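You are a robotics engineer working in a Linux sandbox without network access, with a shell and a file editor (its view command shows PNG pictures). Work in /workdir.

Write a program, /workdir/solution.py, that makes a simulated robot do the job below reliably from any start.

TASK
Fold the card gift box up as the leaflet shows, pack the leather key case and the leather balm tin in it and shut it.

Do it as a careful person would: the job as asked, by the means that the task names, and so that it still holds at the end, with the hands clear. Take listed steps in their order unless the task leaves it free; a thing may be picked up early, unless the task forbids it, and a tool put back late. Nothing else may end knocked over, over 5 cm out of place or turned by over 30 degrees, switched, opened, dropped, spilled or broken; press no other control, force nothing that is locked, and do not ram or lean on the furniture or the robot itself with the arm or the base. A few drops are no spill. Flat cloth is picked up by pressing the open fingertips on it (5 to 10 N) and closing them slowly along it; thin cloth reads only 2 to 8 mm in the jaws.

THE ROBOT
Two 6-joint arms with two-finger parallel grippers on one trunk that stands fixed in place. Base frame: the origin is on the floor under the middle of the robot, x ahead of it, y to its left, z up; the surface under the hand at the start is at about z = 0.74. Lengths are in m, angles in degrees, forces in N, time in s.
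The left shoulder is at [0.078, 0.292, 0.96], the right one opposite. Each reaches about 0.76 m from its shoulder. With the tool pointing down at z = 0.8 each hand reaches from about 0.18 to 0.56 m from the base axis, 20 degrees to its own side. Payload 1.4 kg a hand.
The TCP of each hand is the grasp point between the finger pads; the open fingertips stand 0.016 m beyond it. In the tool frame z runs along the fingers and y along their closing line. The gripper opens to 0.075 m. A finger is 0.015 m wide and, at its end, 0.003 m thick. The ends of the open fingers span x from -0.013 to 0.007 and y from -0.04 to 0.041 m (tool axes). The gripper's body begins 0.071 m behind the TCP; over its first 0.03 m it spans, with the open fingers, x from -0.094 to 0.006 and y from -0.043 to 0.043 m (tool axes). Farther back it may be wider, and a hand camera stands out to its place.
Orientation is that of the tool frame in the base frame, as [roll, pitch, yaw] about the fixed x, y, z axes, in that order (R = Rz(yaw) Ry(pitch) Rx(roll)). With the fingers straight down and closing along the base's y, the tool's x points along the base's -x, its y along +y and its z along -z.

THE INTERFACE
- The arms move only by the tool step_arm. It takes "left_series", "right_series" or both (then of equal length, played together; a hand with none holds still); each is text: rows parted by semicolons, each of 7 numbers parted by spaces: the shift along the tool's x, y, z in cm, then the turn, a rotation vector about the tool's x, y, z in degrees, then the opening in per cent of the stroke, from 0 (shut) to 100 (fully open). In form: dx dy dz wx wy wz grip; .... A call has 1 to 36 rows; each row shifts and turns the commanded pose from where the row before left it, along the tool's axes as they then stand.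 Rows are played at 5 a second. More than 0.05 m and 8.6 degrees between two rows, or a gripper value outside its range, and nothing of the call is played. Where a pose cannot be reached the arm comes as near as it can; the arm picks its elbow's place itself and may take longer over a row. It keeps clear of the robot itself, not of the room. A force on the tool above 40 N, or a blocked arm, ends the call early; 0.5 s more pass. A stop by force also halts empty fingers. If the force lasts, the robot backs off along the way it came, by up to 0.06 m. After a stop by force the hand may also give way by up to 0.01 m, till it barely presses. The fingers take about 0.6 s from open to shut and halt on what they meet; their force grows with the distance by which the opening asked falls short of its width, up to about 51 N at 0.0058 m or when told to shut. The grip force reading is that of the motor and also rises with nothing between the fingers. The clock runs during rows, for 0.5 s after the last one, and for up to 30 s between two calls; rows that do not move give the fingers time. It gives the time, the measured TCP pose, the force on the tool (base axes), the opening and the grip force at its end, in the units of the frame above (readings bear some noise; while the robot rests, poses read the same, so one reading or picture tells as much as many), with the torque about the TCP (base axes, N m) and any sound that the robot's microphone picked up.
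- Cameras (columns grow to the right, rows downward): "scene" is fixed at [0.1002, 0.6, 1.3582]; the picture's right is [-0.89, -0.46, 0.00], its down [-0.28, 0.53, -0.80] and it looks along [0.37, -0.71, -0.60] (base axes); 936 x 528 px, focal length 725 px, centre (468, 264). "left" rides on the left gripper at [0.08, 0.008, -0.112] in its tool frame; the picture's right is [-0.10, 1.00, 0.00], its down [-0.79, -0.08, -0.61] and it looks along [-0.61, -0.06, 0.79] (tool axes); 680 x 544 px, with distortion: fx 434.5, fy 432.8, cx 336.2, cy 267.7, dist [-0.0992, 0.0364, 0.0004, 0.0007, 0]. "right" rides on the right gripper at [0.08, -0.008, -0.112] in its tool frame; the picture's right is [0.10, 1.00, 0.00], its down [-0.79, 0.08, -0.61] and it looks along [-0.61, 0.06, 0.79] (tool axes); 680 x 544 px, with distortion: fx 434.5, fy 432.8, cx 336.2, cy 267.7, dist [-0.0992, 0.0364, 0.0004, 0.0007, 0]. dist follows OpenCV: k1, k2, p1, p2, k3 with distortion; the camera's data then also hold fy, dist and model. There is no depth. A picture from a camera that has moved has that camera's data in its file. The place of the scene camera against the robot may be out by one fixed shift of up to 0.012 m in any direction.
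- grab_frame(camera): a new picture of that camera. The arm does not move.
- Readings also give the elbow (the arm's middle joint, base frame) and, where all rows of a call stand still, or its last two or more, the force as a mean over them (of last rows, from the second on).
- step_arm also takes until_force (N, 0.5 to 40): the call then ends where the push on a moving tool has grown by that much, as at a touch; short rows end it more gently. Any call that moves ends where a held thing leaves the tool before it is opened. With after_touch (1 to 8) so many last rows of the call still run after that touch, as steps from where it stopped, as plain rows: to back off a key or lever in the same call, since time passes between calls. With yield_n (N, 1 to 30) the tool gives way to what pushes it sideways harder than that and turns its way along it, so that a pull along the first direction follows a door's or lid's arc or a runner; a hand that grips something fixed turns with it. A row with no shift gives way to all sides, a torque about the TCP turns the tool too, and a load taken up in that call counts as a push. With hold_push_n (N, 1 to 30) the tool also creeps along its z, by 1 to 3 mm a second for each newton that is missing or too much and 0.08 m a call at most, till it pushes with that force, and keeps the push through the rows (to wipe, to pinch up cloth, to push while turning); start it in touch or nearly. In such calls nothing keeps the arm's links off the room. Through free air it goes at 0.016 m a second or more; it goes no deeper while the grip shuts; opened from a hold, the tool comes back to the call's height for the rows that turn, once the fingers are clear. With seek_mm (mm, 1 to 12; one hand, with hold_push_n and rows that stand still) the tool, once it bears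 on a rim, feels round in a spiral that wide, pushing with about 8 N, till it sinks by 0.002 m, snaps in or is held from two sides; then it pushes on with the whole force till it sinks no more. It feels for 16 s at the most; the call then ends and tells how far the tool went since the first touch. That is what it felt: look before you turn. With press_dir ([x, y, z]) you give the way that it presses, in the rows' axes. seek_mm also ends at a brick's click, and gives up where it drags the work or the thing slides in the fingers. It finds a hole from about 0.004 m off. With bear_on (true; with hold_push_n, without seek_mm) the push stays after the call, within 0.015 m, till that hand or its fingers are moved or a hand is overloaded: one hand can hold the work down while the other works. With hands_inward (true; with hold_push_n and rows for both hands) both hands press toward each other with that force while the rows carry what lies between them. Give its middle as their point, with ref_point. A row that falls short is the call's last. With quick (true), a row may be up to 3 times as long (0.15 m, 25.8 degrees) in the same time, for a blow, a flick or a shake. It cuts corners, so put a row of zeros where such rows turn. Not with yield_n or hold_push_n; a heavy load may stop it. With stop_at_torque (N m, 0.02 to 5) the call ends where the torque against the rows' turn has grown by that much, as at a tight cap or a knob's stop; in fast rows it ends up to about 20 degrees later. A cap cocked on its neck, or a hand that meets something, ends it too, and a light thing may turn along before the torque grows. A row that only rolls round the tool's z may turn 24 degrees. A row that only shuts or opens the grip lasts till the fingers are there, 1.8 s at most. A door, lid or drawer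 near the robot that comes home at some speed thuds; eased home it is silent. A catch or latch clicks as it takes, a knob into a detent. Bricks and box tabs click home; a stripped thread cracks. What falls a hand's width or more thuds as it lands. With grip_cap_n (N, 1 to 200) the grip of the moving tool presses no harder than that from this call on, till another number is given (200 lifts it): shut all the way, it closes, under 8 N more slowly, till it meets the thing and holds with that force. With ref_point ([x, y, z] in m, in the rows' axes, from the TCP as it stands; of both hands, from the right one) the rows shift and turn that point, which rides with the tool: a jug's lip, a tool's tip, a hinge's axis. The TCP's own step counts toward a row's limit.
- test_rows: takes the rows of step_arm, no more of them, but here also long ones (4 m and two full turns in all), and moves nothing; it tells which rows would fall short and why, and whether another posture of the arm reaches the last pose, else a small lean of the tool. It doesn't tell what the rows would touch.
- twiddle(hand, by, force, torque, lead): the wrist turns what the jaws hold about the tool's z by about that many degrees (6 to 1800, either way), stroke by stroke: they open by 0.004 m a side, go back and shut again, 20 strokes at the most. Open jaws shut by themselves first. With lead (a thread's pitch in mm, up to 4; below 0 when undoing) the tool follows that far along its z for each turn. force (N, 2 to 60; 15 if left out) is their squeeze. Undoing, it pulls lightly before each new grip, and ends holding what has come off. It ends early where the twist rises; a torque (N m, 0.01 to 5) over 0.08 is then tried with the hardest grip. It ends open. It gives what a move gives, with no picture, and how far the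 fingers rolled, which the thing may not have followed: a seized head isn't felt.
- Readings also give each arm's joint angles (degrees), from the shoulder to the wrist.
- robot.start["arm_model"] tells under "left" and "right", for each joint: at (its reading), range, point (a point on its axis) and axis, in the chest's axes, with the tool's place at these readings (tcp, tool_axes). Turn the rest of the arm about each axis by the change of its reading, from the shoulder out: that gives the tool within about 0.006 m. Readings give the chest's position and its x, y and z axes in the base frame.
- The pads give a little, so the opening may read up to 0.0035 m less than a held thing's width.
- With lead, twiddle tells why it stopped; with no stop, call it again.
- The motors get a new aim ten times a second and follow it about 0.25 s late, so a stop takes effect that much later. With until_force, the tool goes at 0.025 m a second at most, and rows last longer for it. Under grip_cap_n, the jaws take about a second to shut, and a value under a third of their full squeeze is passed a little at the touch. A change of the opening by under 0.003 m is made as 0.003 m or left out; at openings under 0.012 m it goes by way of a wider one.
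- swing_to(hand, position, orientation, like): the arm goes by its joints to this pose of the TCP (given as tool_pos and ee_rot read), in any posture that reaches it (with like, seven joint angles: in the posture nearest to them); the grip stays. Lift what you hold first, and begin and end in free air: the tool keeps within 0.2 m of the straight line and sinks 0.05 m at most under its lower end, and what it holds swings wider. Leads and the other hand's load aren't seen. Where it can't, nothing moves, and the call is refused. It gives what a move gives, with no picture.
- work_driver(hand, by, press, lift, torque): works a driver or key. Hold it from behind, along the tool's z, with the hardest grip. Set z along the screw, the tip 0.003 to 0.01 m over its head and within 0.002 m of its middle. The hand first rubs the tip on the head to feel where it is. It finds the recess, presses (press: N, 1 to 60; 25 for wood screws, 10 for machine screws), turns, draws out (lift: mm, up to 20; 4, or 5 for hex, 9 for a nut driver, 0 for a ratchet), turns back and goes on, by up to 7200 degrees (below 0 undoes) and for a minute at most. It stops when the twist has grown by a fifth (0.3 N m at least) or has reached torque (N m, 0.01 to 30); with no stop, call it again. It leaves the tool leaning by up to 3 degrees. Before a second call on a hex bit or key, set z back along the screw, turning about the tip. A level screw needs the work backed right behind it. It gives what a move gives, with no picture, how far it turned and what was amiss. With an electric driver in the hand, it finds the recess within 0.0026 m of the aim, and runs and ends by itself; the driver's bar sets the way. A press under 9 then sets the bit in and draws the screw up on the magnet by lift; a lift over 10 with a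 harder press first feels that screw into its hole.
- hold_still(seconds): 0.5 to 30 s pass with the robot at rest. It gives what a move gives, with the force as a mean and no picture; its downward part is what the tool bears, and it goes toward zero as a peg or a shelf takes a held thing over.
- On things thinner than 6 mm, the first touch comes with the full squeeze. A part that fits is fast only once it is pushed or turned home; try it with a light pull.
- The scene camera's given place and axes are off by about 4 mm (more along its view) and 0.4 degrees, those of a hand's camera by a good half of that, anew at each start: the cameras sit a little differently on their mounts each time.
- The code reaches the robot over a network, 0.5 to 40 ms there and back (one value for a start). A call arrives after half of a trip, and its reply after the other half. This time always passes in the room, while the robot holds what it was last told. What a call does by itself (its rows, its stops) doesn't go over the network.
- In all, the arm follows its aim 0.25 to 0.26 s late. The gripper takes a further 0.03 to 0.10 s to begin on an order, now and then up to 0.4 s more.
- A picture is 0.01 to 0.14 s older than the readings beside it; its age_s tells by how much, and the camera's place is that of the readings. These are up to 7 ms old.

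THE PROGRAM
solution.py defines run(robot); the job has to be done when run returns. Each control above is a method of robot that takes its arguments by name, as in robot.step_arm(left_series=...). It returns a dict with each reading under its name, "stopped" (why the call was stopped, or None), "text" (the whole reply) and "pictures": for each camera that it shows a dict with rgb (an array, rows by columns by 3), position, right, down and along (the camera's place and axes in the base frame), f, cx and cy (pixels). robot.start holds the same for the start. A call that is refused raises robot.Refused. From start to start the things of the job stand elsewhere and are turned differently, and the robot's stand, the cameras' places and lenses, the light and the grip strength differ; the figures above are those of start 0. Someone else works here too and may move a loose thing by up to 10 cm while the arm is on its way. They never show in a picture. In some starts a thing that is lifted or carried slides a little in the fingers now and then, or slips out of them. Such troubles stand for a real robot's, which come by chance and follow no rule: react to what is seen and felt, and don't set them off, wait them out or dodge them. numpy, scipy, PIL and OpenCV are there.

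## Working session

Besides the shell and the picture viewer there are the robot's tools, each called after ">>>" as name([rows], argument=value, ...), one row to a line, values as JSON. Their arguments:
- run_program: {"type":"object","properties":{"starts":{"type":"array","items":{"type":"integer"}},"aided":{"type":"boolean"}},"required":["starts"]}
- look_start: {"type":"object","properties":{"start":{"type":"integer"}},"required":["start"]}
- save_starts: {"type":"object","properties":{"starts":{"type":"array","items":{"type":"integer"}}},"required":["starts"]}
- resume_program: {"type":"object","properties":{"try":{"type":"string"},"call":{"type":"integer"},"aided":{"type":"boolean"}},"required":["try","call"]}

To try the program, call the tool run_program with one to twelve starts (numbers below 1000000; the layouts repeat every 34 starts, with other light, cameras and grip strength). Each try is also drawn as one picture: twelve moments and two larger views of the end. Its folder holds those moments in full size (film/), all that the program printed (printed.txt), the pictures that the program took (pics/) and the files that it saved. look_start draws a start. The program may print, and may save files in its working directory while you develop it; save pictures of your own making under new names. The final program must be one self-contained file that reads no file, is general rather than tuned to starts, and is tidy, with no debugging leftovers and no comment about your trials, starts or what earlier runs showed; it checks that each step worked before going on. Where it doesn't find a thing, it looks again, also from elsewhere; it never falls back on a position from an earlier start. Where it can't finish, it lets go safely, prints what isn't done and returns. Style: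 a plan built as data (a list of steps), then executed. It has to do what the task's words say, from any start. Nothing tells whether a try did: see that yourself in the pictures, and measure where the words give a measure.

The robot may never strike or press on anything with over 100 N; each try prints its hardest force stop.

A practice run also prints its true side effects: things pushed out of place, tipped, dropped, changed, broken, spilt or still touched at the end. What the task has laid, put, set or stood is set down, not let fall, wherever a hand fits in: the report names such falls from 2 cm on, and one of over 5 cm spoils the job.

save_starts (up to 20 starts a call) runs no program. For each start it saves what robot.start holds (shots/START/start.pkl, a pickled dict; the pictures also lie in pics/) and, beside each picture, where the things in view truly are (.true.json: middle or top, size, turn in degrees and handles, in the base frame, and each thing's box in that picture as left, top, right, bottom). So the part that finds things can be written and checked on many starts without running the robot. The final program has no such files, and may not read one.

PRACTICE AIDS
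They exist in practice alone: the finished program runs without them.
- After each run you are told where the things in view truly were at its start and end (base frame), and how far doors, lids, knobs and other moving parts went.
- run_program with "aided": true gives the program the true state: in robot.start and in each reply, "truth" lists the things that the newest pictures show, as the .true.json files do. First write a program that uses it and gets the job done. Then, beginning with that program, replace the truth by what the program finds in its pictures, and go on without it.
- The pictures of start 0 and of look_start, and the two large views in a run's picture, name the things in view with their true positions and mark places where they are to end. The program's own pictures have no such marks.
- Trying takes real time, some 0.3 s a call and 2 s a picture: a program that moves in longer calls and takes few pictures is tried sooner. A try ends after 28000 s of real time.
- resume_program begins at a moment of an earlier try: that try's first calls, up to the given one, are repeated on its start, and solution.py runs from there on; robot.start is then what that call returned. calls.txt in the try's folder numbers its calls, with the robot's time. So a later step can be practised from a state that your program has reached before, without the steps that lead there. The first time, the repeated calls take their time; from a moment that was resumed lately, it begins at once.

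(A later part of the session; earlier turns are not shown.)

```bash
cd /workdir && python3 dev/brief.py 063_start312 "shut the box" "zzz" | cut -c1-170 | grep -v "relieve\|back_off" | head -70; ls runs/063_start312 runs/063_start312/film
```

```text
== 063_start312
STEP shut the box call 397 t=1039 13:21:42
 399 look L m0.000 s3511 409 23 181 ba=35 li=1 | err [2 -3] 0.7 ba=38 li=-0 m0.000 
 chose shut:4 L (180, 0, 0) room 56
 chose shut:7 R (0, 0, 15) room 39
 400 shut:10 L[5 -63 64] a[-2 -2 0] F[1 -2 2] g0.0/39 R[15 256 119] a[-1 1 1] F[0 0 1] g0.0/41 | 411 20 180 
 404 shut:12 L[5 -69 47] a[-2 4 7] F[4 0 15] g0.0/39 R[16 173 67] a[-2 -1 0] F[-2 1 1] g0.0/41 | 411 20 180 
 405 swing_lid:5 R[17 15 108] a[0 -11 -12] F[8 11 8] g0.0/41 | 411 20 180 ba=91 li=41 be+=92 be-=92 tilt2
 406 swing_lid:8 R[17 15 108] a[0 -15 -20] F[6 13 11] g0.0/40 | 411 21 180 be+=97 be-=96 tilt2
 407 swing_lid:8 R[18 13 108] a[0 -17 -29] F[5 14 16] g0.0/40 | 411 22 180 be+=100 be-=98 tilt2
 408 swing_lid:8 R[18 18 104] a[0 -18 -35] F[3 17 19] g0.0/41 | 412 28 179 
 409 tuck_flap:6 R[19 19 106] a[0 -2 -3] F[1 2 4] g0.0/41 L[7 -82 114] a[-1 1 1] F[9 -4 -2] g0.0/40 | 412 29 179 be+=98 w+=79 
 410 tuck_flap:14 L[6 -32 88] a[-2 -4 1] F[-3 -2 -1] g0.0/40 R[19 20 106] a[0 -3 -2] F[1 4 6] g0.0/40 | 412 29 179 fl=116 be+=91 be-=90 
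 411 tuck_flap:25 R[19 19 105] a[0 -6 -7] F[2 8 12] g0.0/41 | 412 29 179 
 412 tuck_flap:25 R[19 19 104] a[0 -7 -7] F[3 7 14] g0.0/41 | 412 29 179 
 413 tuck_flap:25 R[19 19 104] a[0 -7 -8] F[5 8 15] g0.0/41 | 412 29 179 
 414 tuck_flap:25 R[19 20 103] a[0 -7 -7] F[4 7 18] g0.0/41 | 412 29 179 
 415 tuck_flap:25 R[19 23 99] a[0 -9 -5] F[3 7 20] g0.0/41 | 412 29 179 
 416 tuck_flap:25 R[20 29 91] a[0 -12 -1] F[3 7 22] g0.0/41 | 412 29 179 
PRINT Trying to shut the box: the flap does not go in
 426 look L m0.009 s2957 412 54 177 ba=41 li=28 | err [0 -4] 0.4 ba=47 li=21 m0.009 
 426 look L m0.030 s2749 396 49 190B ba=14 li=60 | err [16 2] 12.8 ba=47 li=21 m0.009 
 428 look L m0.009 s2995 411 53 178 ba=40 li=30 | err [2 -3] 0.7 ba=47 li=21 m0.009 
 chose shut:4 L (180, 0, 0) room 57
 chose shut:7 R (0, 0, 15) room 63
 429 shut:10 L[5 -63 64] a[-3 -2 0] F[-3 -2 0] g0.0/36 R[14 259 119] a[0 -1 0] F[-1 0 2] g0.0/41 | 412 50 177 
 432 shut:12 L[5 -68 47] a[-2 3 7] F[5 1 16] g0.0/36 R[15 175 66] a[-1 -2 1] F[0 0 1] g0.0/40 | 412 50 177 
 433 swing_lid:5 R[17 13 111] a[-1 -8 -15] F[6 11 9] g0.0/41 | 412 50 177 ba=91 li=41 tilt2
 434 swing_lid:8 R[17 9 114] a[0 -8 -26] F[4 12 11] g0.0/41 | 413 51 177 be+=94 tilt4
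 435 swing_lid:8 R[17 4 116] a[0 -7 -38] F[4 13 15] g0.0/41 | 413 52 177 be+=99 tilt6
 436 swing_lid:8 R[18 -5 122] a[0 1 -53] F[2 13 19] g0.0/40 | 413 54 177 be+=102 tilt11
 437 tuck_flap:6 R[19 33 116] a[1 -6 6] F[-1 1 4] g0.0/40 L[8 -54 115] a[-1 1 0] F[0 -1 0] g0.0/36 | 417 86 175 ba=89 li=31 be+=91 be-=90 
 438 tuck_flap:14 L[6 4 82] a[-1 -5 -7] F[-3 -4 1] g0.0/36 R[20 34 112] a[0 -8 10] F[0 4 5] g0.0/41 | 417 86 175 ba=86 li=36 fl=146 
 439 tuck_flap:25 R[19 33 108] a[1 -5 -8] F[3 8 12] g0.0/41 | 417 86 175 fl=144 
 440 tuck_flap:25 R[19 32 104] a[0 -7 -9] F[3 8 14] g0.0/41 | 417 86 175 ba=88 fl=142 
 441 tuck_flap:19 L[7 -5 76] a[-3 10 -1] F[3 -9 -1] g0.0/36 | 417 86 175 ba=85 li=41 fl=139 
 442 tuck_flap:19 L[7 -7 73] a[-2 19 2] F[-2 -10 -1] g0.0/36 | 417 86 175 ba=80 li=49 fl=135 
PRINT Trying to shut the box: the flap does not bend in
 452 look L m0.056 s2665 416 90 175 ba=48 li=24 | err [1 -4] -0.2 ba=48 li=24 m0.056 
 452 look L m0.081 s2442 405 86 187B ba=11 li=65 | err [12 2] 11.7 ba=48 li=24 m0.056 
 452 look L m0.056 s2690 418 91 175 s+=75 s-=95 ba=43 w+=74 w-=93 fl=81 li=28 | err [0 -5] -0.1 s+=89 s-=89 ba=48 w+=77 w-=94 fl=83 li=24 m0.056 
 454 look L m0.051 s2617 417 90 175 ba=43 li=31 | err [1 -3] 0.1 ba=48 li=24 m0.051 
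 454 look L m0.051 s2677 417 90 175 s+=87 s-=94 ba=44 w+=74 w-=94 fl=81 li=27 | err [1 -4] 0.0 s+=89 s-=89 ba=48 w+=77 w-=94 fl=83 li=24 m0.051 
 chose shut:4 L (180, 0, 0) room 55
 chose shut:7 R (0, 0, 15) room 61
 455 shut:10 L[2 -64 65] a[-1 -1 -1] F[-1 -1 1] g0.0/41 R[16 258 119] a[-1 -1 1] F[1 0 1] g0.0/41 | 417 86 175 
 457 shut:12 L[4 -68 47] a[-3 3 7] F[4 1 15] g0.0/41 R[16 173 66] a[0 -1 1] F[-1 1 0] g0.0/40 | 417 86 175 
 458 swing_lid:5 R[17 14 112] a[-1 -9 -15] F[4 11 9] g0.0/40 | 417 86 175 ba=91 li=41 tilt1
 459 swing_lid:8 R[16 8 115] a[0 -8 -27] F[3 12 12] g0.0/40 | 417 87 175 be+=93 tilt4
 460 swing_lid:8 R[17 -1 120] a[0 -3 -42] F[3 11 16] g0.0/40 | 418 88 175 be+=97 tilt9
 461 swing_lid:8 R[17 -15 127] a[0 11 -59] F[4 11 16] g0.0/41 | 418 91 175 be+=101 tilt17
 462 tuck_flap:6 R[17 30 121] a[2 -7 6] F[-1 0 2] g0.0/40 L[9 -50 111] a[0 2 1] F[9 -2 -2] g0.0/41 | 425 128 170 ba=86 li=36 be+=91 be-=89 
 464 tuck_flap:14 L[8 3 79] a[-3 2 -6] F[-2 -7 3] g0.0/40 R[17 32 115] a[2 -10 12] F[1 6 6] g0.0/41 | 425 128 170 ba=76 li=51 fl=140 
 465 tuck_flap:19 L[8 4 79] a[-4 7 -6] F[4 -10 2] g0.0/40 | 425 128 170 
 466 tuck_flap:19 L[7 7 80] a[-4 11 -8] F[5 -9 3] g0.0/40 | 425 128 170 ba=74 
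 467 tuck_flap:25 R[17 36 113] a[0 -8 -11] F[3 10 13] g0.0/41 | 425 127 170 
 468 tuck_flap:19 L[7 7 80] a[-4 18 -7] F[5 -13 3] g0.0/40 | 425 127 170 
 469 tuck_flap:19 L[8 8 80] a[-5 25 -8] F[6 -14 4] g0.0/41 | 425 127 170 li=52 
PRINT Trying to shut the box: the flap does not bend in
 479 look L m0.092 s2552 426 132 170 ba=47 li=28 | err [0 -5] -0.0 ba=48 li=28 m0.092 
 479 look L m0.128 s2205 426 129 179B ba=8 li=70 | err [-1 -2] 8.6 ba=48 li=28 m0.092 
 479 look L m0.091 s2583 425 132 170 s+=85 s-=94 ba=46 w+=76 w-=95 fl=81 li=29 | err [1 -4] -0.1 s+=89 s-=89 ba=48 w+=76 w-=94 fl=83 li=28 m0.092 
 481 look L m0.085 s2484 426 132 170 ba=47 li=28 | err [0 -5] -0.0 ba=48 li=28 m0.087 
 481 look L m0.085 s2519 426 132 170 s+=84 s-=94 ba=46 w+=76 w-=94 fl=81 li=30 | err [0 -5] -0.2 s+=89 s-=89 ba=48 w+=76 w-=94 fl=83 li=28 m0.087 
 chose shut:4 L (180, 0, 0) room 31
 chose shut:7 R (0, 0, 15) room 48
 482 shut:10 L[1 -66 64] a[0 -1 0] F[0 -1 1] g0.0/41 R[15 256 119] a[0 -1 1] F[0 0 0] g0.0/41 | 425 127 170 
 486 shut:12 L[2 -69 47] a[-2 2 7] F[2 2 15] g0.0/41 R[14 171 68] a[2 -1 -1] F[2 1 1] g0.0/41 | 425 127 170 
 487 swing_lid:5 R[15 6 120] a[0 -3 -23] F[6 13 9] g0.0/41 | 426 128 170 ba=89 li=43 tilt5
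 488 swing_lid:8 R[15 -3 124] a[0 1 -36] F[2 10 12] g0.0/41 | 426 129 170 tilt10
runs/063_start312:
calls.txt
film
film.png
log.txt
pics
printed.txt
solution.py
state_0.pkl
state_114.pkl
state_155.pkl
state_182.pkl
state_212.pkl
state_229.pkl
state_248.pkl
state_257.pkl
state_274.pkl
state_300.pkl
state_328.pkl
state_353.pkl
state_360.pkl
state_370.pkl
state_385.pkl
state_397.pkl
state_44.pkl
state_55.pkl
state_66.pkl
views

runs/063_start312/film:
00_0s.png
01_45s.png
02_91s.png
03_154s.png
04_217s.png
05_306s.png
06_429s.png
07_599s.png
08_786s.png
09_973s.png
10_1140s.png
11_1294s.png
```

```bash
cd /workdir && python3 dev/brief.py 063_start312 "fold the near wing" "fold the flap" | cut -c1-190 | grep -v "relieve\|back_off" | head -70
```

```text
== 063_start312
STEP fold the near wing call 274 t=746 13:14:27
 chose grip:1 R (180, 10, 0) room 32
 276 look R m0.000 s5097 533 88 143B w+=1 | err [3 -1] -0.3 w+=0 m0.000 B
 chose grip:1 R (180, 10, 0) room 31
 277 prise:11 R[108 196 4] a[-3 -2 3] F[-1 6 2] g68.9/0 | 534 87 143B tilt41
 281 prise:14 R[105 197 0] a[0 -4 1] F[2 0 24] g68.9/0 | 534 87 143B tilt41
 282 prise:17 R[101 197 0] a[-1 -3 1] F[4 1 25] g59.5/15 | 534 87 143B tilt41
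 283 prise:25 R[96 197 11] a[1 -3 1] F[3 0 24] g55.3/9 | 534 87 143B w+=33 tilt41
 284 prise:33 R[105 197 0] a[-1 -3 1] F[3 0 23] g66.8/0 | 534 87 143B w+=12 tilt41
 285 prise:17 R[101 197 0] a[-2 -3 1] F[4 0 23] g56.3/10 | 534 87 143B tilt41
 286 prise:25 R[96 197 11] a[3 -3 2] F[3 1 24] g51.1/9 | 534 87 143B w+=44 tilt41
 287 prise:33 R[106 197 0] a[-1 -3 1] F[2 -2 23] g64.8/0 | 534 87 143B w+=18 tilt41
 288 prise:34 R[107 194 29] a[-2 -1 2] F[-1 0 -3] g71.1/0 | 534 87 143B tilt41
 290 look R m0.000 s5138 531 90 143B w+=20 | err [5 -1] -0.1 w+=18 m0.000 B
 chose grip:1 R (180, 10, 0) room 31
 291 stand_up:10 R[111 195 23] a[-3 -1 4] F[1 1 2] g68.9/0 | 534 87 143B tilt41
 295 stand_up:18 R[86 195 33] a[-1 2 -2] F[0 -2 3] g2.1/54 | 535 90 143B w+=89 tilt40
 296 overbend:10 R[71 197 6] a[-6 -3 2] F[5 2 13] g8.8/0 | 537 89 146B ba=39 w+=140 tilt39
 298 overbend:15 R[82 192 54] a[1 -2 3] F[1 2 -2] g44.8/0 | 533 84 143B w+=81 tilt38
 300 look R m0.000 s5166 533 86 142B w+=84 | err [4 -2] -0.8 w+=81 m0.000 B
STEP fold the far wing call 300 t=808 13:16:10
 chose grip:1 R (0, 10, 0) room 42
 302 look R m0.000 s5360 529 87 143B w-=0 | err [4 0] 0.2 w-=0 m0.000 B
 chose grip:1 R (0, 10, 0) room 42
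 303 prise:11 R[-98 197 4] a[-1 -2 3] F[1 0 2] g68.9/0 | 533 84 143B tilt38
 306 prise:14 R[-96 195 -2] a[-2 -1 3] F[-1 -1 23] g68.6/0 | 533 84 143B tilt38
 307 prise:17 R[-91 195 -1] a[-1 -1 3] F[-3 -1 21] g57.4/13 | 534 83 143B tilt38
 308 prise:25 R[-86 197 8] a[-5 -2 5] F[-3 -1 22] g53.2/8 | 534 83 143B w-=30 tilt38
 309 prise:33 R[-95 194 -2] a[-2 0 3] F[0 2 24] g64.8/0 | 534 83 143B w-=10 tilt38
 310 prise:17 R[-91 196 -2] a[-1 -1 3] F[-5 -2 22] g54.6/9 | 534 83 143B tilt38
 311 prise:25 R[-92 196 7] a[1 -2 5] F[-3 -1 22] g41.3/8 | 534 83 143B w-=37 tilt38
 312 prise:33 R[-107 193 0] a[10 1 1] F[-2 1 23] g62.6/0 | 534 83 143B w-=14 tilt38
 313 prise:34 R[-99 198 29] a[1 -4 2] F[-2 -2 -2] g68.9/0 | 534 83 143B tilt38
 315 look R m0.000 s5583 532 83 143B w-=17 | err [2 1] -0.1 w-=14 m0.000 B
 chose grip:1 R (0, 10, 0) room 42
 316 stand_up:10 R[-101 199 23] a[0 -3 4] F[0 0 1] g68.9/0 | 534 83 143B tilt38
 320 stand_up:18 R[-81 196 35] a[0 2 -3] F[-2 -2 4] g2.4/18 | 533 85 144B w-=88 tilt38
 321 overbend:10 R[-46 196 5] a[1 1 4] F[-1 1 12] g7.7/3 | 533 84 143B w-=161 tilt38
 STOP 323 stopped in row 2 (right hand): the held thing left the tool
 324 overbend:15 R[-75 197 50] a[-3 2 8] F[0 1 -3] g44.4/0 | 530 89 144B ba=38 be+=90 w-=94 tilt37
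 328 look R m0.000 s5092 526 91 144B w-=97 | err [3 0] 0.4 w-=94 m0.000 B
```

```bash
cd /workdir && cat src/z_dev.py; cat dev/brief.py
```

```text
# ================================================================ development only
import pickle, sys, os, time, traceback
np.set_printoptions(precision=1, suppress=True, linewidth=200)
LOG=open('log.txt','w')
def log(*a): print(*a,file=LOG,flush=True)
_print=print
def print(*a,**k):
    _print(*a,**k)
    if not k: _print('PRINT',*a,file=LOG,flush=True)
TRUE={'front':'front wall','top':'wall top','inner':'inner wall','back':'back wall','lid':'lid','flap':'lid flap'}
for _k,_w in(('+','right'),('-','left')): TRUE.update({'side'+_k:_w+' side','front ear'+_k:_w+' front ear','back ear'+_k:_w+' back ear','wing'+_k:_w+' lid wing'})
SHORT={n:(''.join(w[0] for w in n.split())+n[-1] if ' ' in n else n[0]+n[-1] if n[-1] in '+-' else n[:2]) for n in TRUE}
class Spy:
    def __init__(s,robot):
        s.robot=robot;s.calls=0;s.truth={};s.fresh={};s.start=robot.start;s.Refused=robot.Refused;s.t=0;s.take(robot.start);s.gauge=np.eye(4);s.shown={}
    def take(s,r):
        if 'truth' in r:
            s.fresh={t['name'].replace('card gift box ',''):t for t in r['truth']};s.truth.update(s.fresh)
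        s.t=r.get('t',s.t)
    def __getattr__(s,n):
        def f(**k):
            r=getattr(s.robot,n)(**k);s.calls+=1;s.take(r)
            if n=='step_arm' and r['stopped']: log('   STOP',s.calls,r['stopped'][:150])
            if n!='grab_frame':
                for line in r['text'].split('\n'):
                    if any(w in line.lower() for w in('click','thud','sound','short','crack','heard','reach')): log('   TEXT',s.calls,line[:200])
            return r
        return f
def true_box(spy):
    T=spy.truth;b=T['card gift box'];A={n:T[t]['now'] for n,t in TRUE.items() if t in T}
    if b['tilt']>25 and A.get('back',0)>20 and 'lid' in T and T['lid']['pivot'][2]<.748:
        N=[n for n in('back','lid','flap','wing+','wing-') if TRUE[n] in spy.fresh] or['back','lid']
        P=np.array([T[TRUE[n]]['pivot'][:2] for n in N])*1000;Q=np.array([{'lid':(0,117.6),'wing+':(82,179.3),'wing-':(-82,179.3)}.get(n,PANELS[n].hinge) for n in N],float)
        ax=T[TRUE[N[0]]]['axis'];y0=bearing(*ax[:2])+{'wing+':90,'wing-':-90}.get(N[0],0);p,q=P-P.mean(0),Q-Q.mean(0)
        yaw=bearing((p*q).sum()+3000*cos(y0),(q[:,0]*p[:,1]-q[:,1]*p[:,0]).sum()+3000*sin(y0))
        return Box(spy.gauge@box_at(*(P.mean(0)-turn(Z,yaw)[:2,:2]@Q.mean(0)),yaw),A,'back')
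    P=[np.array(b['centre'][:2])*1000];Q=[(0,0)]
    for n in('side+','side-','front','back'):
        t=spy.fresh.get(TRUE[n])
        if t and 'card gift box' in spy.fresh: P.append(np.array(t['pivot'][:2])*1000);Q.append(PANELS[n].hinge)
    P,Q=np.array(P),np.array(Q,float);p,q=P-P.mean(0),Q-Q.mean(0)
    yaw=bearing((p*q).sum()+3000*cos(b['yaw']),(q[:,0]*p[:,1]-q[:,1]*p[:,0]).sum()+3000*sin(b['yaw']))
    c=P.mean(0)-turn(Z,yaw)[:2,:2]@Q.mean(0)
    return Box(spy.gauge@box_at(*c,yaw),A)
def true_thing(spy,n):
    t=spy.truth.get('leather '+n);return t and spy.gauge@pose(np.array(t['centre'])*1000)@turn(Z,t['yaw'])
def aided(spy): return 'card gift box' in spy.truth
def where(box): return '%.0f %.0f %.0f%s'%(*box.place[:2,3],yaw_of(box.place)%360,'B'*(box.resting=='back'))
def angs(box,names): return ' '.join('%s=%.0f'%(SHORT[n],box.angles[n]) for n in names)
def v3(v): return '[%s]'%' '.join('%.0f'%x for x in np.round(v)+0)
def caller():
    f=sys._getframe(2);return '%s:%d'%(f.f_code.co_name,f.f_lineno-f.f_code.co_firstlineno)
def note(tag,*arms):
    spy=JOB.rig.robot
    if not aided(spy) and JOB.box is None: return
    t=true_box(spy) if aided(spy) else JOB.box;B=inv(t.place);b=spy.truth.get('card gift box',{})
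    ch=[n for n,a in t.angles.items() if abs(a-spy.shown.get(n,0))>1.5];spy.shown.update({n:t.angles[n] for n in ch})
    log(' ',spy.calls,tag,*['%s%s a%s F%s g%.1f/%.0f'%(a.side[0].upper(),v3(carry(B,a.pose[:3,3])),v3(B[:3,:3]@(a.aim.pose-a.pose)[:3,3]),v3(B[:3,:3]@a.force),a.gap,a.squeeze) for a in arms],'|',where(t),angs(t,ch),'tilt%s'%b['tilt'] if b.get('tilt') else '')
_play=Rig.play
def _logged(self,*ways,**o):
    c=caller()
    try: return _play(self,*ways,**o)
    finally:
        if c.split(':')[0] not in('park','hover','settle','overview','survey'): note(c,*[w.arm for w in ways])
Rig.play=_logged
_find_thing=find_thing
def find_thing(view,name,table,height=0.0):
    s,P=_find_thing(view,name,table,height);spy=JOB.rig.robot;T=true_thing(spy,name)
    if caller().startswith('find'): log(' ',spy.calls,'find',name,'%.2f'%s,v3(P[:2,3]),'%.0f'%yaw_of(P),*([] if T is None else['err',v3((P-T)[:2,3]),'%.0f'%(wrap(2*(yaw_of(P)-yaw_of(T)))/2*(name[0]=='k')),'z%.0f'%T[2,3]]))
    return s,P
_track=track_box
def track_box(view,sil,box,spread,creases):
    fit=_track(view,sil,box,spread,creases);spy=JOB.rig.robot;b=fit;extra=[]
    if aided(spy):
        t=true_box(spy);m=(0,190*(t.resting=='back'),0);extra=['| err',v3(carry(inv(t.place)@b.place,m)[:2]-m[:2]),'%.1f'%wrap(yaw_of(b.place)-yaw_of(t.place)),angs(t,creases),'m%.3f'%sil.misfit(t),'B'*(t.resting=='back')]
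    log(' ',spy.calls,'look',view.stance.arm.side[0].upper(),'m%.3f s%.0f'%(sil.misfit(b),sil.score(b)),where(b),angs(b,creases),*extra)
    return fit
class Dev(Job):
    def view(self,arm):
        v=Job.view(self,arm);spy=self.rig.robot
        os.makedirs('views',exist_ok=True);t=true_box(spy) if aided(spy) else None
        pickle.dump(dict(view={k:x for k,x in v.__dict__.items() if k not in('light','stance','pale','redness')},true=t and(t.place,t.angles,t.resting),prior=(self.box.place,dict(self.box.angles),self.box.resting) if self.box else None,table=self.table and tuple(self.table),things=dict(self.things)),open('views/%03d.pkl'%spy.calls,'wb'))
        return v
    def calibrate(self,sights,overview):
        miss=Job.calibrate(self,sights,overview);spy=self.rig.robot;extra=[]
        if aided(spy):
            spy.gauge=np.eye(4);spy.gauge=self.box.place@inv(true_box(spy).place);extra=['gauge',v3((self.box.place-inv(spy.gauge)@self.box.place)[:2,3]),'%.1f'%yaw_of(spy.gauge)]
        log(' ',spy.calls,'calibrated',len(sights),'miss %.2f'%miss,where(self.box),'table',v3([*self.table[:2],*self.table.leaflet[:2,3],yaw_of(self.table.leaflet)]),'line %.0f'%self.line,*extra,'lens',self.left.lens,self.right.lens)
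        return miss
    def choose(self,arm,options,poses_for,beside=(),enough=12.0):
        o,r=self.roomiest(arm,options,poses_for,beside,enough);c=caller()
        if not c.startswith('hover') or r<12: log('   chose',c,arm.side[0].upper(),re.sub(r'np.\w+\(|(\.\d+\)?)','',str(o)).replace('\n','')[:40],'room %.0f'%r)
        if r<-2*min(self.attempt,3): raise Failure('the %s hand cannot reach there'%arm.side)
        return o
    def carry_out(self,step):
        save(step.what);return Job.carry_out(self,step)
def plain(o):
    if isinstance(o,Box): return('BOX',o.place,o.angles,o.resting)
    if isinstance(o,Table): return('TABLE',*o)
    return o
def save(tag):
    spy=JOB.rig.robot
    d=dict(arms={s:dict(a.__dict__,aim=tuple(a.aim)) for s,a in JOB.rig.arms.items()},job={k:plain(v) for k,v in JOB.__dict__.items() if k not in('rig','left','right')},calls=spy.calls,truth=spy.truth,gauge=spy.gauge,what=tag)
    pickle.dump(d,open('state_%d.pkl'%spy.calls,'wb'));log('STEP',tag,'call',spy.calls,'t=%.0f'%spy.t,time.strftime('%H:%M:%S'))
def begin(robot,run_dir=None,call=None):
    global JOB
    spy=Spy(robot);JOB=Dev(spy);JOB.first=0
    if run_dir:
        d=pickle.load(open('/workdir/runs/%s/state_%d.pkl'%(run_dir,call),'rb'))
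        for s,a in d['arms'].items(): JOB.rig.arms[s].__dict__.update(a,aim=Aim(*a['aim']))
        for k,v in d['job'].items():
            if k in('left','right'): continue
            if isinstance(v,tuple) and len(v) and isinstance(v[0],str): v=Box(*v[1:]) if v[0]=='BOX' else Table(*v[1:]) if v[0]=='TABLE' else v
            setattr(JOB,k,v)
        spy.calls=d['calls'];spy.truth=d['truth']|spy.truth;spy.gauge=d.get('gauge',np.eye(4))
        JOB.first=next((i for i,s in enumerate(PLAN) if s.what==d.get('what')),0)
    return JOB
def go(j,last=99):
    for step in PLAN[j.first:last]:
        if not j.carry_out(step): log('GAVE UP',step.what);return
    save('end' if last>=len(PLAN) else PLAN[last].what)
    if last>=len(PLAN): j.withdraw();log('DONE',*([angs(true_box(j.rig.robot),TRUE)] if aided(j.rig.robot) else[]))
def run(robot):
    try: experiment(robot)
    except Exception: log(traceback.format_exc())
"""Short form of a run's logs: brief.py RUN [from-step-text [to-step-text]]; with a range, all lines of it."""
import sys,glob,re
for d in sorted(glob.glob('/workdir/runs/%s%s'%(sys.argv[1],'' if 'start' in sys.argv[1] else '*'))):
    L=open(d+'/log.txt').read().split('\n');print('==',d.split('/')[-1])
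    if len(sys.argv)>2:
        on=False
        for l in L:
            if l.startswith('STEP'):
                if sys.argv[2] in l: on=True
                elif on and (len(sys.argv)<4 or sys.argv[3] in l): break
            if on and 'TEXT' not in l[:9] or on and 'heard' in l: print(re.sub(r' +',' ',l.replace('; the commanded pose is now the measured one',''))[:160])
        continue
    out='';A={}
    for l in L:
        if l.startswith('STEP'): out+=' '.join('%s=%s'%kv for kv in A.items())+'\n'+l[5:].replace(' call ',' @').rsplit(' ',1)[0]+': ';A={}
        elif ' look ' in l:
            m=re.search(r'm(\S+) s\d+ \S+ \S+ \S+ (.*)\| err (\[.*\]) (\S+) (.*)m(\S+)',l)
            if m:
                e=[abs(int(x)) for x in m[3][1:-1].split()];da=[abs(int(a.split('=')[1])-int(b.split('=')[1])) for a,b in zip(m[2].split(),m[5].split())]
                if max(e)>4 or abs(float(m[4]))>1.5 or max(da+[0])>7 or float(m[1])>.01: out+='<look%s m%s %s err%s %s true %s> '%(l.split()[0],m[1],m[2].strip(),m[3],m[4],m[5].strip())
            elif 'err' not in l:
                m=re.search(r'm(\S+) s\d+',l)
                if float(m[1])>.01: out+='<look%s m%s> '%(l.split()[0],m[1])
        elif 'calibrated' in l: out+='<%s> '%' '.join(l.split()[2:5])
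        elif ' find ' in l: out+='<%s> '%' '.join(l.split()[4:5]+l.split('err')[1].split() if 'err' in l else l.split()[4:7])
        elif l.startswith(('PRINT','GAVE','DONE','Trace','  File')) or 'Error' in l: out+='\n    '+l[:190]+' '
        elif 'STOP' in l[:9] and 'held' in l: out+='(left) '
        elif 'heard' in l: out+='(%s) '%l.split('heard:')[1].strip()
        elif '|' in l: A.update(re.findall(r'([a-z]{1,2}[+-]?)=(-?\d+)',l.split('|')[-1]))
    print((out+' '.join('%s=%s'%kv for kv in A.items())).strip())
```

```bash
cd /workdir && cat src/f_job.py src/c_box.py
```

```text
# ---------------------------------------------------------------- the workplace

PLATE = (np.array([-100, -470, 780]), np.array([130, 470, 880]))      # under the robot's shoulders
PLACE_SPREAD = np.array([15, 15, 3.0])
SIGHT = unit((-0.4, 0, 0.92))           # in the tool's axes, the middle of what the fingers leave free of a picture
OVERVIEWS = [((300, 330, 1000), 190, 8), ((300, 150, 1000), 180, 5), ((390, 130, 990), 100, 10)]
MISFIT = 0.1                            # a box that fits a picture worse than this is not the one it shows
STANDING = ('side+', 'side-', 'back', 'wing+', 'wing-', 'flap')         # panels that nothing holds where they were folded to

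Stance = namedtuple('Stance', 'arm q bend')
Sight = namedtuple('Sight', 'stance camera whiten')


def sights_of(views, blank):
    """Where the cameras were against the flat blank, and how surely, in the views that show it well."""
    model_doubt = np.diag([0.5] * 3 + [0.1] * 3)**2
    fits = [(view, fit_box(view, blank, (0.01, 0.01), (15, 5), {}, FAR_SEARCH)) for view in views]
    return [Sight(view.stance, inv(blank.place) @ fit.camera, inv(np.linalg.cholesky(fit.scatter[3:9, 3:9] + model_doubt)))
            for view, fit in fits if fit.share > 0.62]


def fit_flaws(arms, sights, place):
    """Finds the arms' flaws. Returns the blank's place and how badly the sights agree."""
    def placed(x):
        return place @ shift(x[-3], x[-2]) @ turn(Z, x[-1])

    def misses(x):
        parts = []
        for (arm, q, bend), camera, whiten in sights:
            flaws = x[15 * arms.index(arm):][:15]
            parts.append(whiten @ untwist(inv(placed(x) @ camera) @ arm.pose_at(q, bend, flaws) @ arm.mount(flaws)))
        return np.r_[np.ravel(parts), x / np.r_[np.tile(FLAW_SPREAD, len(arms)), PLACE_SPREAD]]

    x = np.zeros(15 * len(arms) + 3)
    miss = misses(x)
    slopes = np.array([(misses(step) - miss) / 1e-3 for step in np.eye(len(x)) * 1e-3]).T
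    for round_ in range(6):
        weight = np.ones(len(miss)) if round_ < 2 else 1 / np.sqrt(1 + (miss / 2.5)**2)
        x = x - np.linalg.lstsq(slopes * weight[:, None], miss * weight, rcond=None)[0]
        miss = misses(x)
    for i, arm in enumerate(arms):
        arm.flaws = x[15 * i:][:15]
        arm.aim = arm.aim._replace(pose=arm.pose_at(arm.goal))
    return placed(x), np.sqrt(np.mean(miss[:-len(x)]**2))


def between_arms(left, right):
    """How much room is left between the arms, with the hands at these poses."""
    clouds = []
    for side, T in (('left', left), ('right', right)):
        parts = arm_parts(side, T, 20)
        clouds.append([np.vstack(parts[:2]), np.vstack([filled(part) for part in parts[2:6]]),
                       np.vstack([filled(part) for part in parts[6:]])])
    needed = ((20, 28, 40), (28, 40, 45), (40, 45, 45))
    return min(cKDTree(ours).query(theirs)[0].min() - needed[i][k]
               for i, ours in enumerate(clouds[0]) for k, theirs in enumerate(clouds[1]))


def looking(side, point, height, *how):
    """The hand, so high over the table, whose camera has the point well in view."""
    T = hand_pose((0, 0, TABLE + height), *how)
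    eye, sight = (T @ lens_mount(side))[:3, 3], T[:3, :3] @ SIGHT
    return shift(*(point - eye - sight * (point[2] - eye[2]) / sight[2])[:2]) @ T


def homeward(arm, point):
    return bearing(*(shoulder(arm.side) - point)[:2])


class Bench:
    """The robot at its table, with what it knows of the things on it."""

    def __init__(self, robot):
        self.rig = Rig(robot)
        self.left, self.right = self.rig.left, self.rig.right
        self.box, self.table, self.things = None, None, {}
        self.attempt = 0

    def other(self, arm):
        return self.right if arm is self.left else self.left

    def room(self, arm, T, gap=STROKE):
        """How much room, in mm or degrees, a pose leaves to the arm's limits, the robot, the table and the leaflet."""
        q, margin = arm.joints_for(T)
        if margin < 0:
            return margin
        parts = arm_parts(arm.side, T, gap)
        points = np.vstack([filled(part) for part in parts[2:6]] + parts[:2] + parts[7:])
        read = carry(link_poses(arm.side, q)[-1] @ inv(T), points)
        plate = norm(np.maximum(np.maximum(PLATE[0] - read, read - PLATE[1]), 0), axis=1).min() - 34
        off = read - shoulder(arm.side)
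        plate = min(plate, np.hypot(norm(off[:, :2], axis=1), np.maximum(off[:, 2] - 40, 0) * 1.5).min() - 85)
        leaflet = to_leaflet(self.table, points).min() - 10 if self.table else np.inf
        return min(2 * margin, plate, leaflet, 2 * (np.vstack(parts[2:])[:, 2].min() - TABLE - 6))

    def roomiest(self, arm, options, poses_for, beside=(), enough=12.0):
        """The first option whose poses leave enough room, else the one that leaves the most; and that room.

        beside lists poses that the other hand takes meanwhile.
        """
        best, most = None, -np.inf
        for option in options:
            least = np.inf
            for T in poses_for(option):
                least = min(least, self.room(arm, T))
                for U in beside:
                    if least > most:
                        least = min(least, between_arms(*((T, U) if arm is self.left else (U, T))))
                if least <= most:
                    break
            if least > most:
                best, most = option, least
            if most >= enough:
                break
        return best, most

    def choose(self, arm, options, poses_for, beside=(), enough=12.0):
        """The roomiest option. After failed attempts it may cut a little into the margins."""
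        option, room = self.roomiest(arm, options, poses_for, beside, enough)
        if room < -2 * min(self.attempt, 3):
            raise Failure('the %s hand cannot reach there' % arm.side)
        return option

    def over(self, arm, T, height):
        """The pose lifted to a height above the table, and drawn in or out as far as the reach asks."""
        rise = max(TABLE + height - T[2, 3], 0)
        inward = unit((shoulder(arm.side) - T[:3, 3]) * (1, 1, 0))
        poses = [pose(rise * (Z + share * inward)) @ T for share in (0, 0.15, -0.15, 0.3, -0.3, 0.5)]
        return max(poses, key=lambda U: min(self.room(arm, U), 10))

    def travel(self, arm, T, gap=None):
        """A way that rises, swings over what stands on the table and comes down on T."""
        way, height = Way(arm), max(100, self.box.top + 35) if self.box else 230
        way.to(self.over(arm, way.last.pose, height), push=0 * Z)
        return way.swing(self.over(arm, T, height), gap).to(T)

    def park(self, *arms):
        homes = {arm: hand_pose((230, 450 * SIGN[arm.side], 950), 180 + 40 * SIGN[arm.side]) for arm in arms}
        ways = [self.travel(arm, T) for arm, T in homes.items() if apart(arm.aim.pose, T)[0] > 30]
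        if ways:
            self.rig.play(*ways)
        for arm in arms:
            self.rig.realign(arm)

    def hover(self, arm, point, heading=None, height=135.0):
        """Parks the other hand and brings this one's camera over a point, turned as near to heading as it reaches."""
        heading = homeward(arm, point) if heading is None else heading
        height = max(height, self.box.top + 30)
        options = [(heading + by, dip) for by in (0, 25, -25, 50, -50, 90, -90, 135, -135, 180) for dip in (0, 12, 24, 36)]
        how = self.choose(arm, options, lambda how: [looking(arm.side, point, height, *how)])
        self.park(self.other(arm))
        self.rig.play(self.travel(arm, looking(arm.side, point, height, *how), STROKE).wait(2), grip_cap_n=SQUEEZE)
        self.rig.realign(arm)

    def view(self, arm):
        view = View(self.rig.picture(arm.side), arm.pose @ arm.mount())
        view.stance = Stance(arm, arm.q, arm.bend)
        own = hand_parts(arm.side, arm.gap)[:3] + [block((9,), (-62, 62), (-105, -80))]
        view.hide([carry(arm.pose, part) for part in own], 12)
        other = self.other(arm)
        view.hide(arm_parts(other.side, other.pose, other.gap), 15)
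        return view

    def overview(self):
        """Pictures of the whole table from both hands, from other places at each attempt."""
        arms, views = (self.left, self.right), []
        aside = np.array([(0, 0, 0), (50, 0, -10), (-25, 40, 0), (70, 60, -15)])[self.attempt % 4]
        for tip, heading, dip in OVERVIEWS:
            self.rig.play(*[self.travel(arm, hand_pose((tip + aside) * (1, SIGN[arm.side], 1), heading * SIGN[arm.side], dip),
                                        0).wait(2) for arm in arms])
            views += [self.view(arm) for arm in arms]
        return views

    def survey_poses(self, arm, count=8):
        """Poses as unlike as can be from which the hand's camera sees the blank."""
        rng, middle, found = np.random.default_rng(1 + self.attempt), carry(self.box.place, (0, 30, 0)), []
        for _ in range(1500):
            how = homeward(arm, middle) + rng.uniform(-110, 110), rng.uniform(-30, 35), rng.uniform(-35, 35)
            if hand_pose((0, 0, 0), *how)[2, :3] @ SIGHT < -0.55:
                T = looking(arm.side, middle + np.r_[rng.uniform(-60, 60, 2), 0], rng.uniform(85, 140), *how)
                if self.room(arm, T) > 25:
                    found.append(T)
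            if len(found) == 50:
                break
        if len(found) < count:
            raise Failure('the %s hand cannot look at the blank' % arm.side)
        joints = np.array([arm.joints_for(T)[0] for T in found])
        scaled, picks = joints / joints.std(0), [int(joints[:, 5].argmin())]
        while len(picks) < count:
            picks.append(int(norm(scaled[:, None] - scaled[picks], axis=2).min(1).argmax()))
        return [found[i] for i in sorted(picks, key=lambda i: joints[i, 5])]

    def calibrate(self, sights, overview):
        """Learns from the sights where the hands truly are, and then where the blank, the table and the leaflet lie."""
        if len(sights) < 2:
            raise Failure('the blank does not show well')
        place, miss = fit_flaws([self.left, self.right], sights, self.box.place)
        for view in overview:
            arm, q, bend = view.stance
            view.camera = arm.pose_at(q, bend) @ arm.mount()
        self.box = Box(place)
        self.table = find_table(overview, self.box)
        if self.table is None:
            raise Failure('the leaflet does not show')
        return miss

    def survey(self):
        """Finds everything on the table, and calibrates the arms by looking at the flat blank from many sides."""
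        self.box = None
        overview = self.overview()
        self.box = find_blank(overview)
        if self.box is None:
            raise Failure('the blank does not show')
        sights = sights_of(overview, self.box)
        self.calibrate(sights, overview)
        for arm in (self.right, self.left):
            self.park(self.other(arm))
            views = []
            for T in self.survey_poses(arm):
                self.rig.play((Way(arm).swing(T) if views else self.travel(arm, T, STROKE)).wait(2))
                views.append(self.view(arm))
            more = sights_of(views, self.box)
            if len(more) < 5:
                raise Failure('the blank does not show well')
            sights += more
            arm.lens = lens_offset(views, arm.side, arm.gap)
        if self.calibrate(sights, overview) > 2.5:
            raise Failure('the views of the blank disagree')
        for name in THINGS:
            score, place = max((find_thing(view, name, self.table) for view in overview), key=lambda match: match[0])
            if score > 0.28:
                self.things[name] = place

    def find(self, name, height=0.0):
        """Looks for a thing from near by: where it was last seen, then all over the table."""
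        points = [self.things.pop(name)[:3, 3]] if name in self.things else []
        points += [np.array([self.table.near + x, y, TABLE]) for y in (300, 130, 400, -40) for x in (110, 260)]
        for _ in range(len(points) + 3):
            point = points.pop(0)
            self.hover(self.left, point)
            score, place = find_thing(self.view(self.left), name, self.table, height)
            if score > 0.4 and norm((place[:3, 3] - point)[:2]) < 70:
                self.things[name] = place
                return place
            if score > 0.33 and norm((place[:3, 3] - point)[:2]) > 30:
                points.insert(0, place[:3, 3])
            else:
                points.append(point)
        raise Failure('the %s does not show' % name)

    def look(self, arm, boxes, spread, creases):
        """Searches a hand's picture about each of the boxes. Takes the best find if it fits, and tells whether."""
        view = self.view(arm)
        silhouette = Silhouette(view, self.table, self.things)
        seen = max((track_box(view, silhouette, box, spread, creases) for box in boxes), key=silhouette.score)
        if silhouette.misfit(seen) > MISFIT / 4:
            more = {name: 12.0 for name in STANDING if seen.angles[name] > 20} | creases
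            other = track_box(view, silhouette, seen, (15, 5), more)
            if silhouette.misfit(other) < silhouette.misfit(seen) / 3:
                seen, creases = other, more
        if silhouette.misfit(seen) > MISFIT or silhouette.score(seen) < 500:
            return False
        news = {name: seen.angles[name] - self.box.angles[name] for name in creases}
        self.box = seen.bent({name: self.box.angles[name] + by * ramp(abs(by), 0, 16) for name, by in news.items()})
        return True

    def inspect(self, arm, creases=(), heading=None, doubt=12.0, alike=()):
        """Measures where the box lies and how far the named creases are bent; alike lists other likely sets of angles."""
        def middle():
            return np.mean([self.box.middle] + [carry(self.box.panels()[name], OUTLINES[name].mean(0)) for name in creases], 0)

        self.hover(arm, middle(), heading, 155)
        if not self.look(arm, [self.box.bent(angles) for angles in ({}, *alike)], (10, 3), dict.fromkeys(creases, doubt)):
            self.relocate(creases, arm)
            self.hover(arm, middle(), heading, 155)
            self.look(arm, [self.box], (10, 3), dict.fromkeys(creases, doubt))

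    def relocate(self, creases, first):
        """Looks for the box from high up and from several sides, in case it was moved or has tipped."""
        middle = self.box.corners().mean(0)
        restings = ('base', 'back') if 20 < self.box.angles['back'] < 70 else ('base',)
        for reach in (0, 100, -100):
            for arm in (first, self.other(first)):
                self.hover(arm, middle + reach * SIGN[arm.side] * Y, height=220)
                if self.look(arm, [self.box.at(self.box.place, resting) for resting in restings], (35, 10),
                             dict.fromkeys(creases, 30.0)):
                    return
        raise Failure('the box does not show as it should')


# ---------------------------------------------------------------- the box

# The box's frame lies in the middle of the base's card, with y toward the lid.
# A panel hangs on its parent by a hinge; out is the way from the hinge over the flat panel.
Panel = namedtuple('Panel', 'parent hinge out outline')
CARD = 3.0
MIDDLES = {'base': 0.0, 'back': 190.0}          # the y of the middle of the box's footing, by the panel that it rests on


def both_halves(half):
    return half + [(-x, y) for x, y in half[::-1]]


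PANELS = {
    'base': Panel(None, None, None, both_halves([(86.5, -66.5), (86.5, 66.5)])),
    'front': Panel('base', (0, -66.5), (0, -1), both_halves([(88, -117.5), (88, -66.5)])),
    'top': Panel('front', (0, -117.5), (0, -1), both_halves([(84.3, -124.5), (84.3, -121), (88, -121), (88, -117.5)])),
    'inner': Panel('top', (0, -124.5), (0, -1), both_halves(
        [(30.5, -175.8), (32, -178.7), (64.5, -178.7), (66, -175.8), (81.2, -175.8), (84.1, -124.5)])),
    'back': Panel('base', (0, 66.5), (0, 1), both_halves([(87, 66.5), (87, 118)])),
    'lid': Panel('back', (0, 118), (0, 1), both_halves([(83, 118), (83, 240.5)])),
    'flap': Panel('lid', (0, 240.5), (0, 1), both_halves([(77.5, 240.5), (65.5, 283.5)])),
}
for _mark, _s in (('+', 1), ('-', -1)):
    for _name, _parent, _hinge, _out, _outline in (
            ('side', 'base', (86.5, 0), (1, 0), [(86.5, -65.5), (138, -65.5), (138, 64), (86.5, 64)]),
            ('front ear', 'side' + _mark, (113, -63.5), (0, -1),
             [(90.4, -125.3), (126, -125.3), (136.2, -106), (136.2, -63.5), (90.4, -63.5)]),
            ('back ear', 'side' + _mark, (113, 63.5), (0, 1),
             [(90.5, 63.5), (136.2, 63.5), (136.2, 102), (126, 121), (90.5, 121)]),
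            ('wing', 'lid', (82.5, 195), (1, 0),
             [(82.5, 124), (88, 124.8), (94.2, 127.2), (100.3, 132.1), (107.5, 140.1), (116.5, 153.7),
              (125.4, 170), (125.4, 218), (82.5, 233)])):
        PANELS[_name + _mark] = Panel(_parent, (_hinge[0] * _s, _hinge[1]), (_out[0] * _s, _out[1]),
                                      [(x * _s, y) for x, y in _outline][::_s])
OUTLINES = {name: np.c_[panel.outline, np.zeros(len(panel.outline))] for name, panel in PANELS.items()}


class Box:
    """Where the box lies, how far each of its creases is bent, and which panel rests on the table."""

    def __init__(self, place, angles=None, resting='base'):
        self.place, self.resting = place, resting
        self.angles = dict.fromkeys(list(PANELS)[1:], 0.0) | (angles or {})

    def at(self, place, resting=None):
        return Box(place, self.angles, resting or self.resting)

    def bent(self, angles):
        return Box(self.place, self.angles | angles, self.resting)

    def panels(self):
        poses = {'base': np.eye(4)}
        for name, angle in self.angles.items():
            parent, hinge, out, _ = PANELS[name]
            poses[name] = poses[parent] @ turn((out[1], -out[0], 0), angle, np.array([*hinge, 0.0]))
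        ground = self.place @ inv(poses[self.resting])
        return {name: ground @ T for name, T in poses.items()}

    def outlines(self):
        return [carry(T, OUTLINES[name]) for name, T in self.panels().items()]

    def corners(self):
        return np.vstack(self.outlines())

    @property
    def middle(self):
        return carry(self.place, (0, MIDDLES[self.resting], 0))

    @property
    def top(self):
        return self.corners()[:, 2].max() - TABLE

    @property
    def tilt(self):
        return self.angles['back'] if self.resting == 'back' else 0.0

    def crease(self, name):
        """A frame on the crease, fixed to the parent: x along it, y out over the flat panel, z up from it."""
        parent, hinge, out, _ = PANELS[name]
        return self.panels()[parent] @ shift(*hinge) @ turn(Z, bearing(*out) - 90)


def box_at(x, y, yaw):
    return on_table(x, y, yaw, CARD / 2)
```

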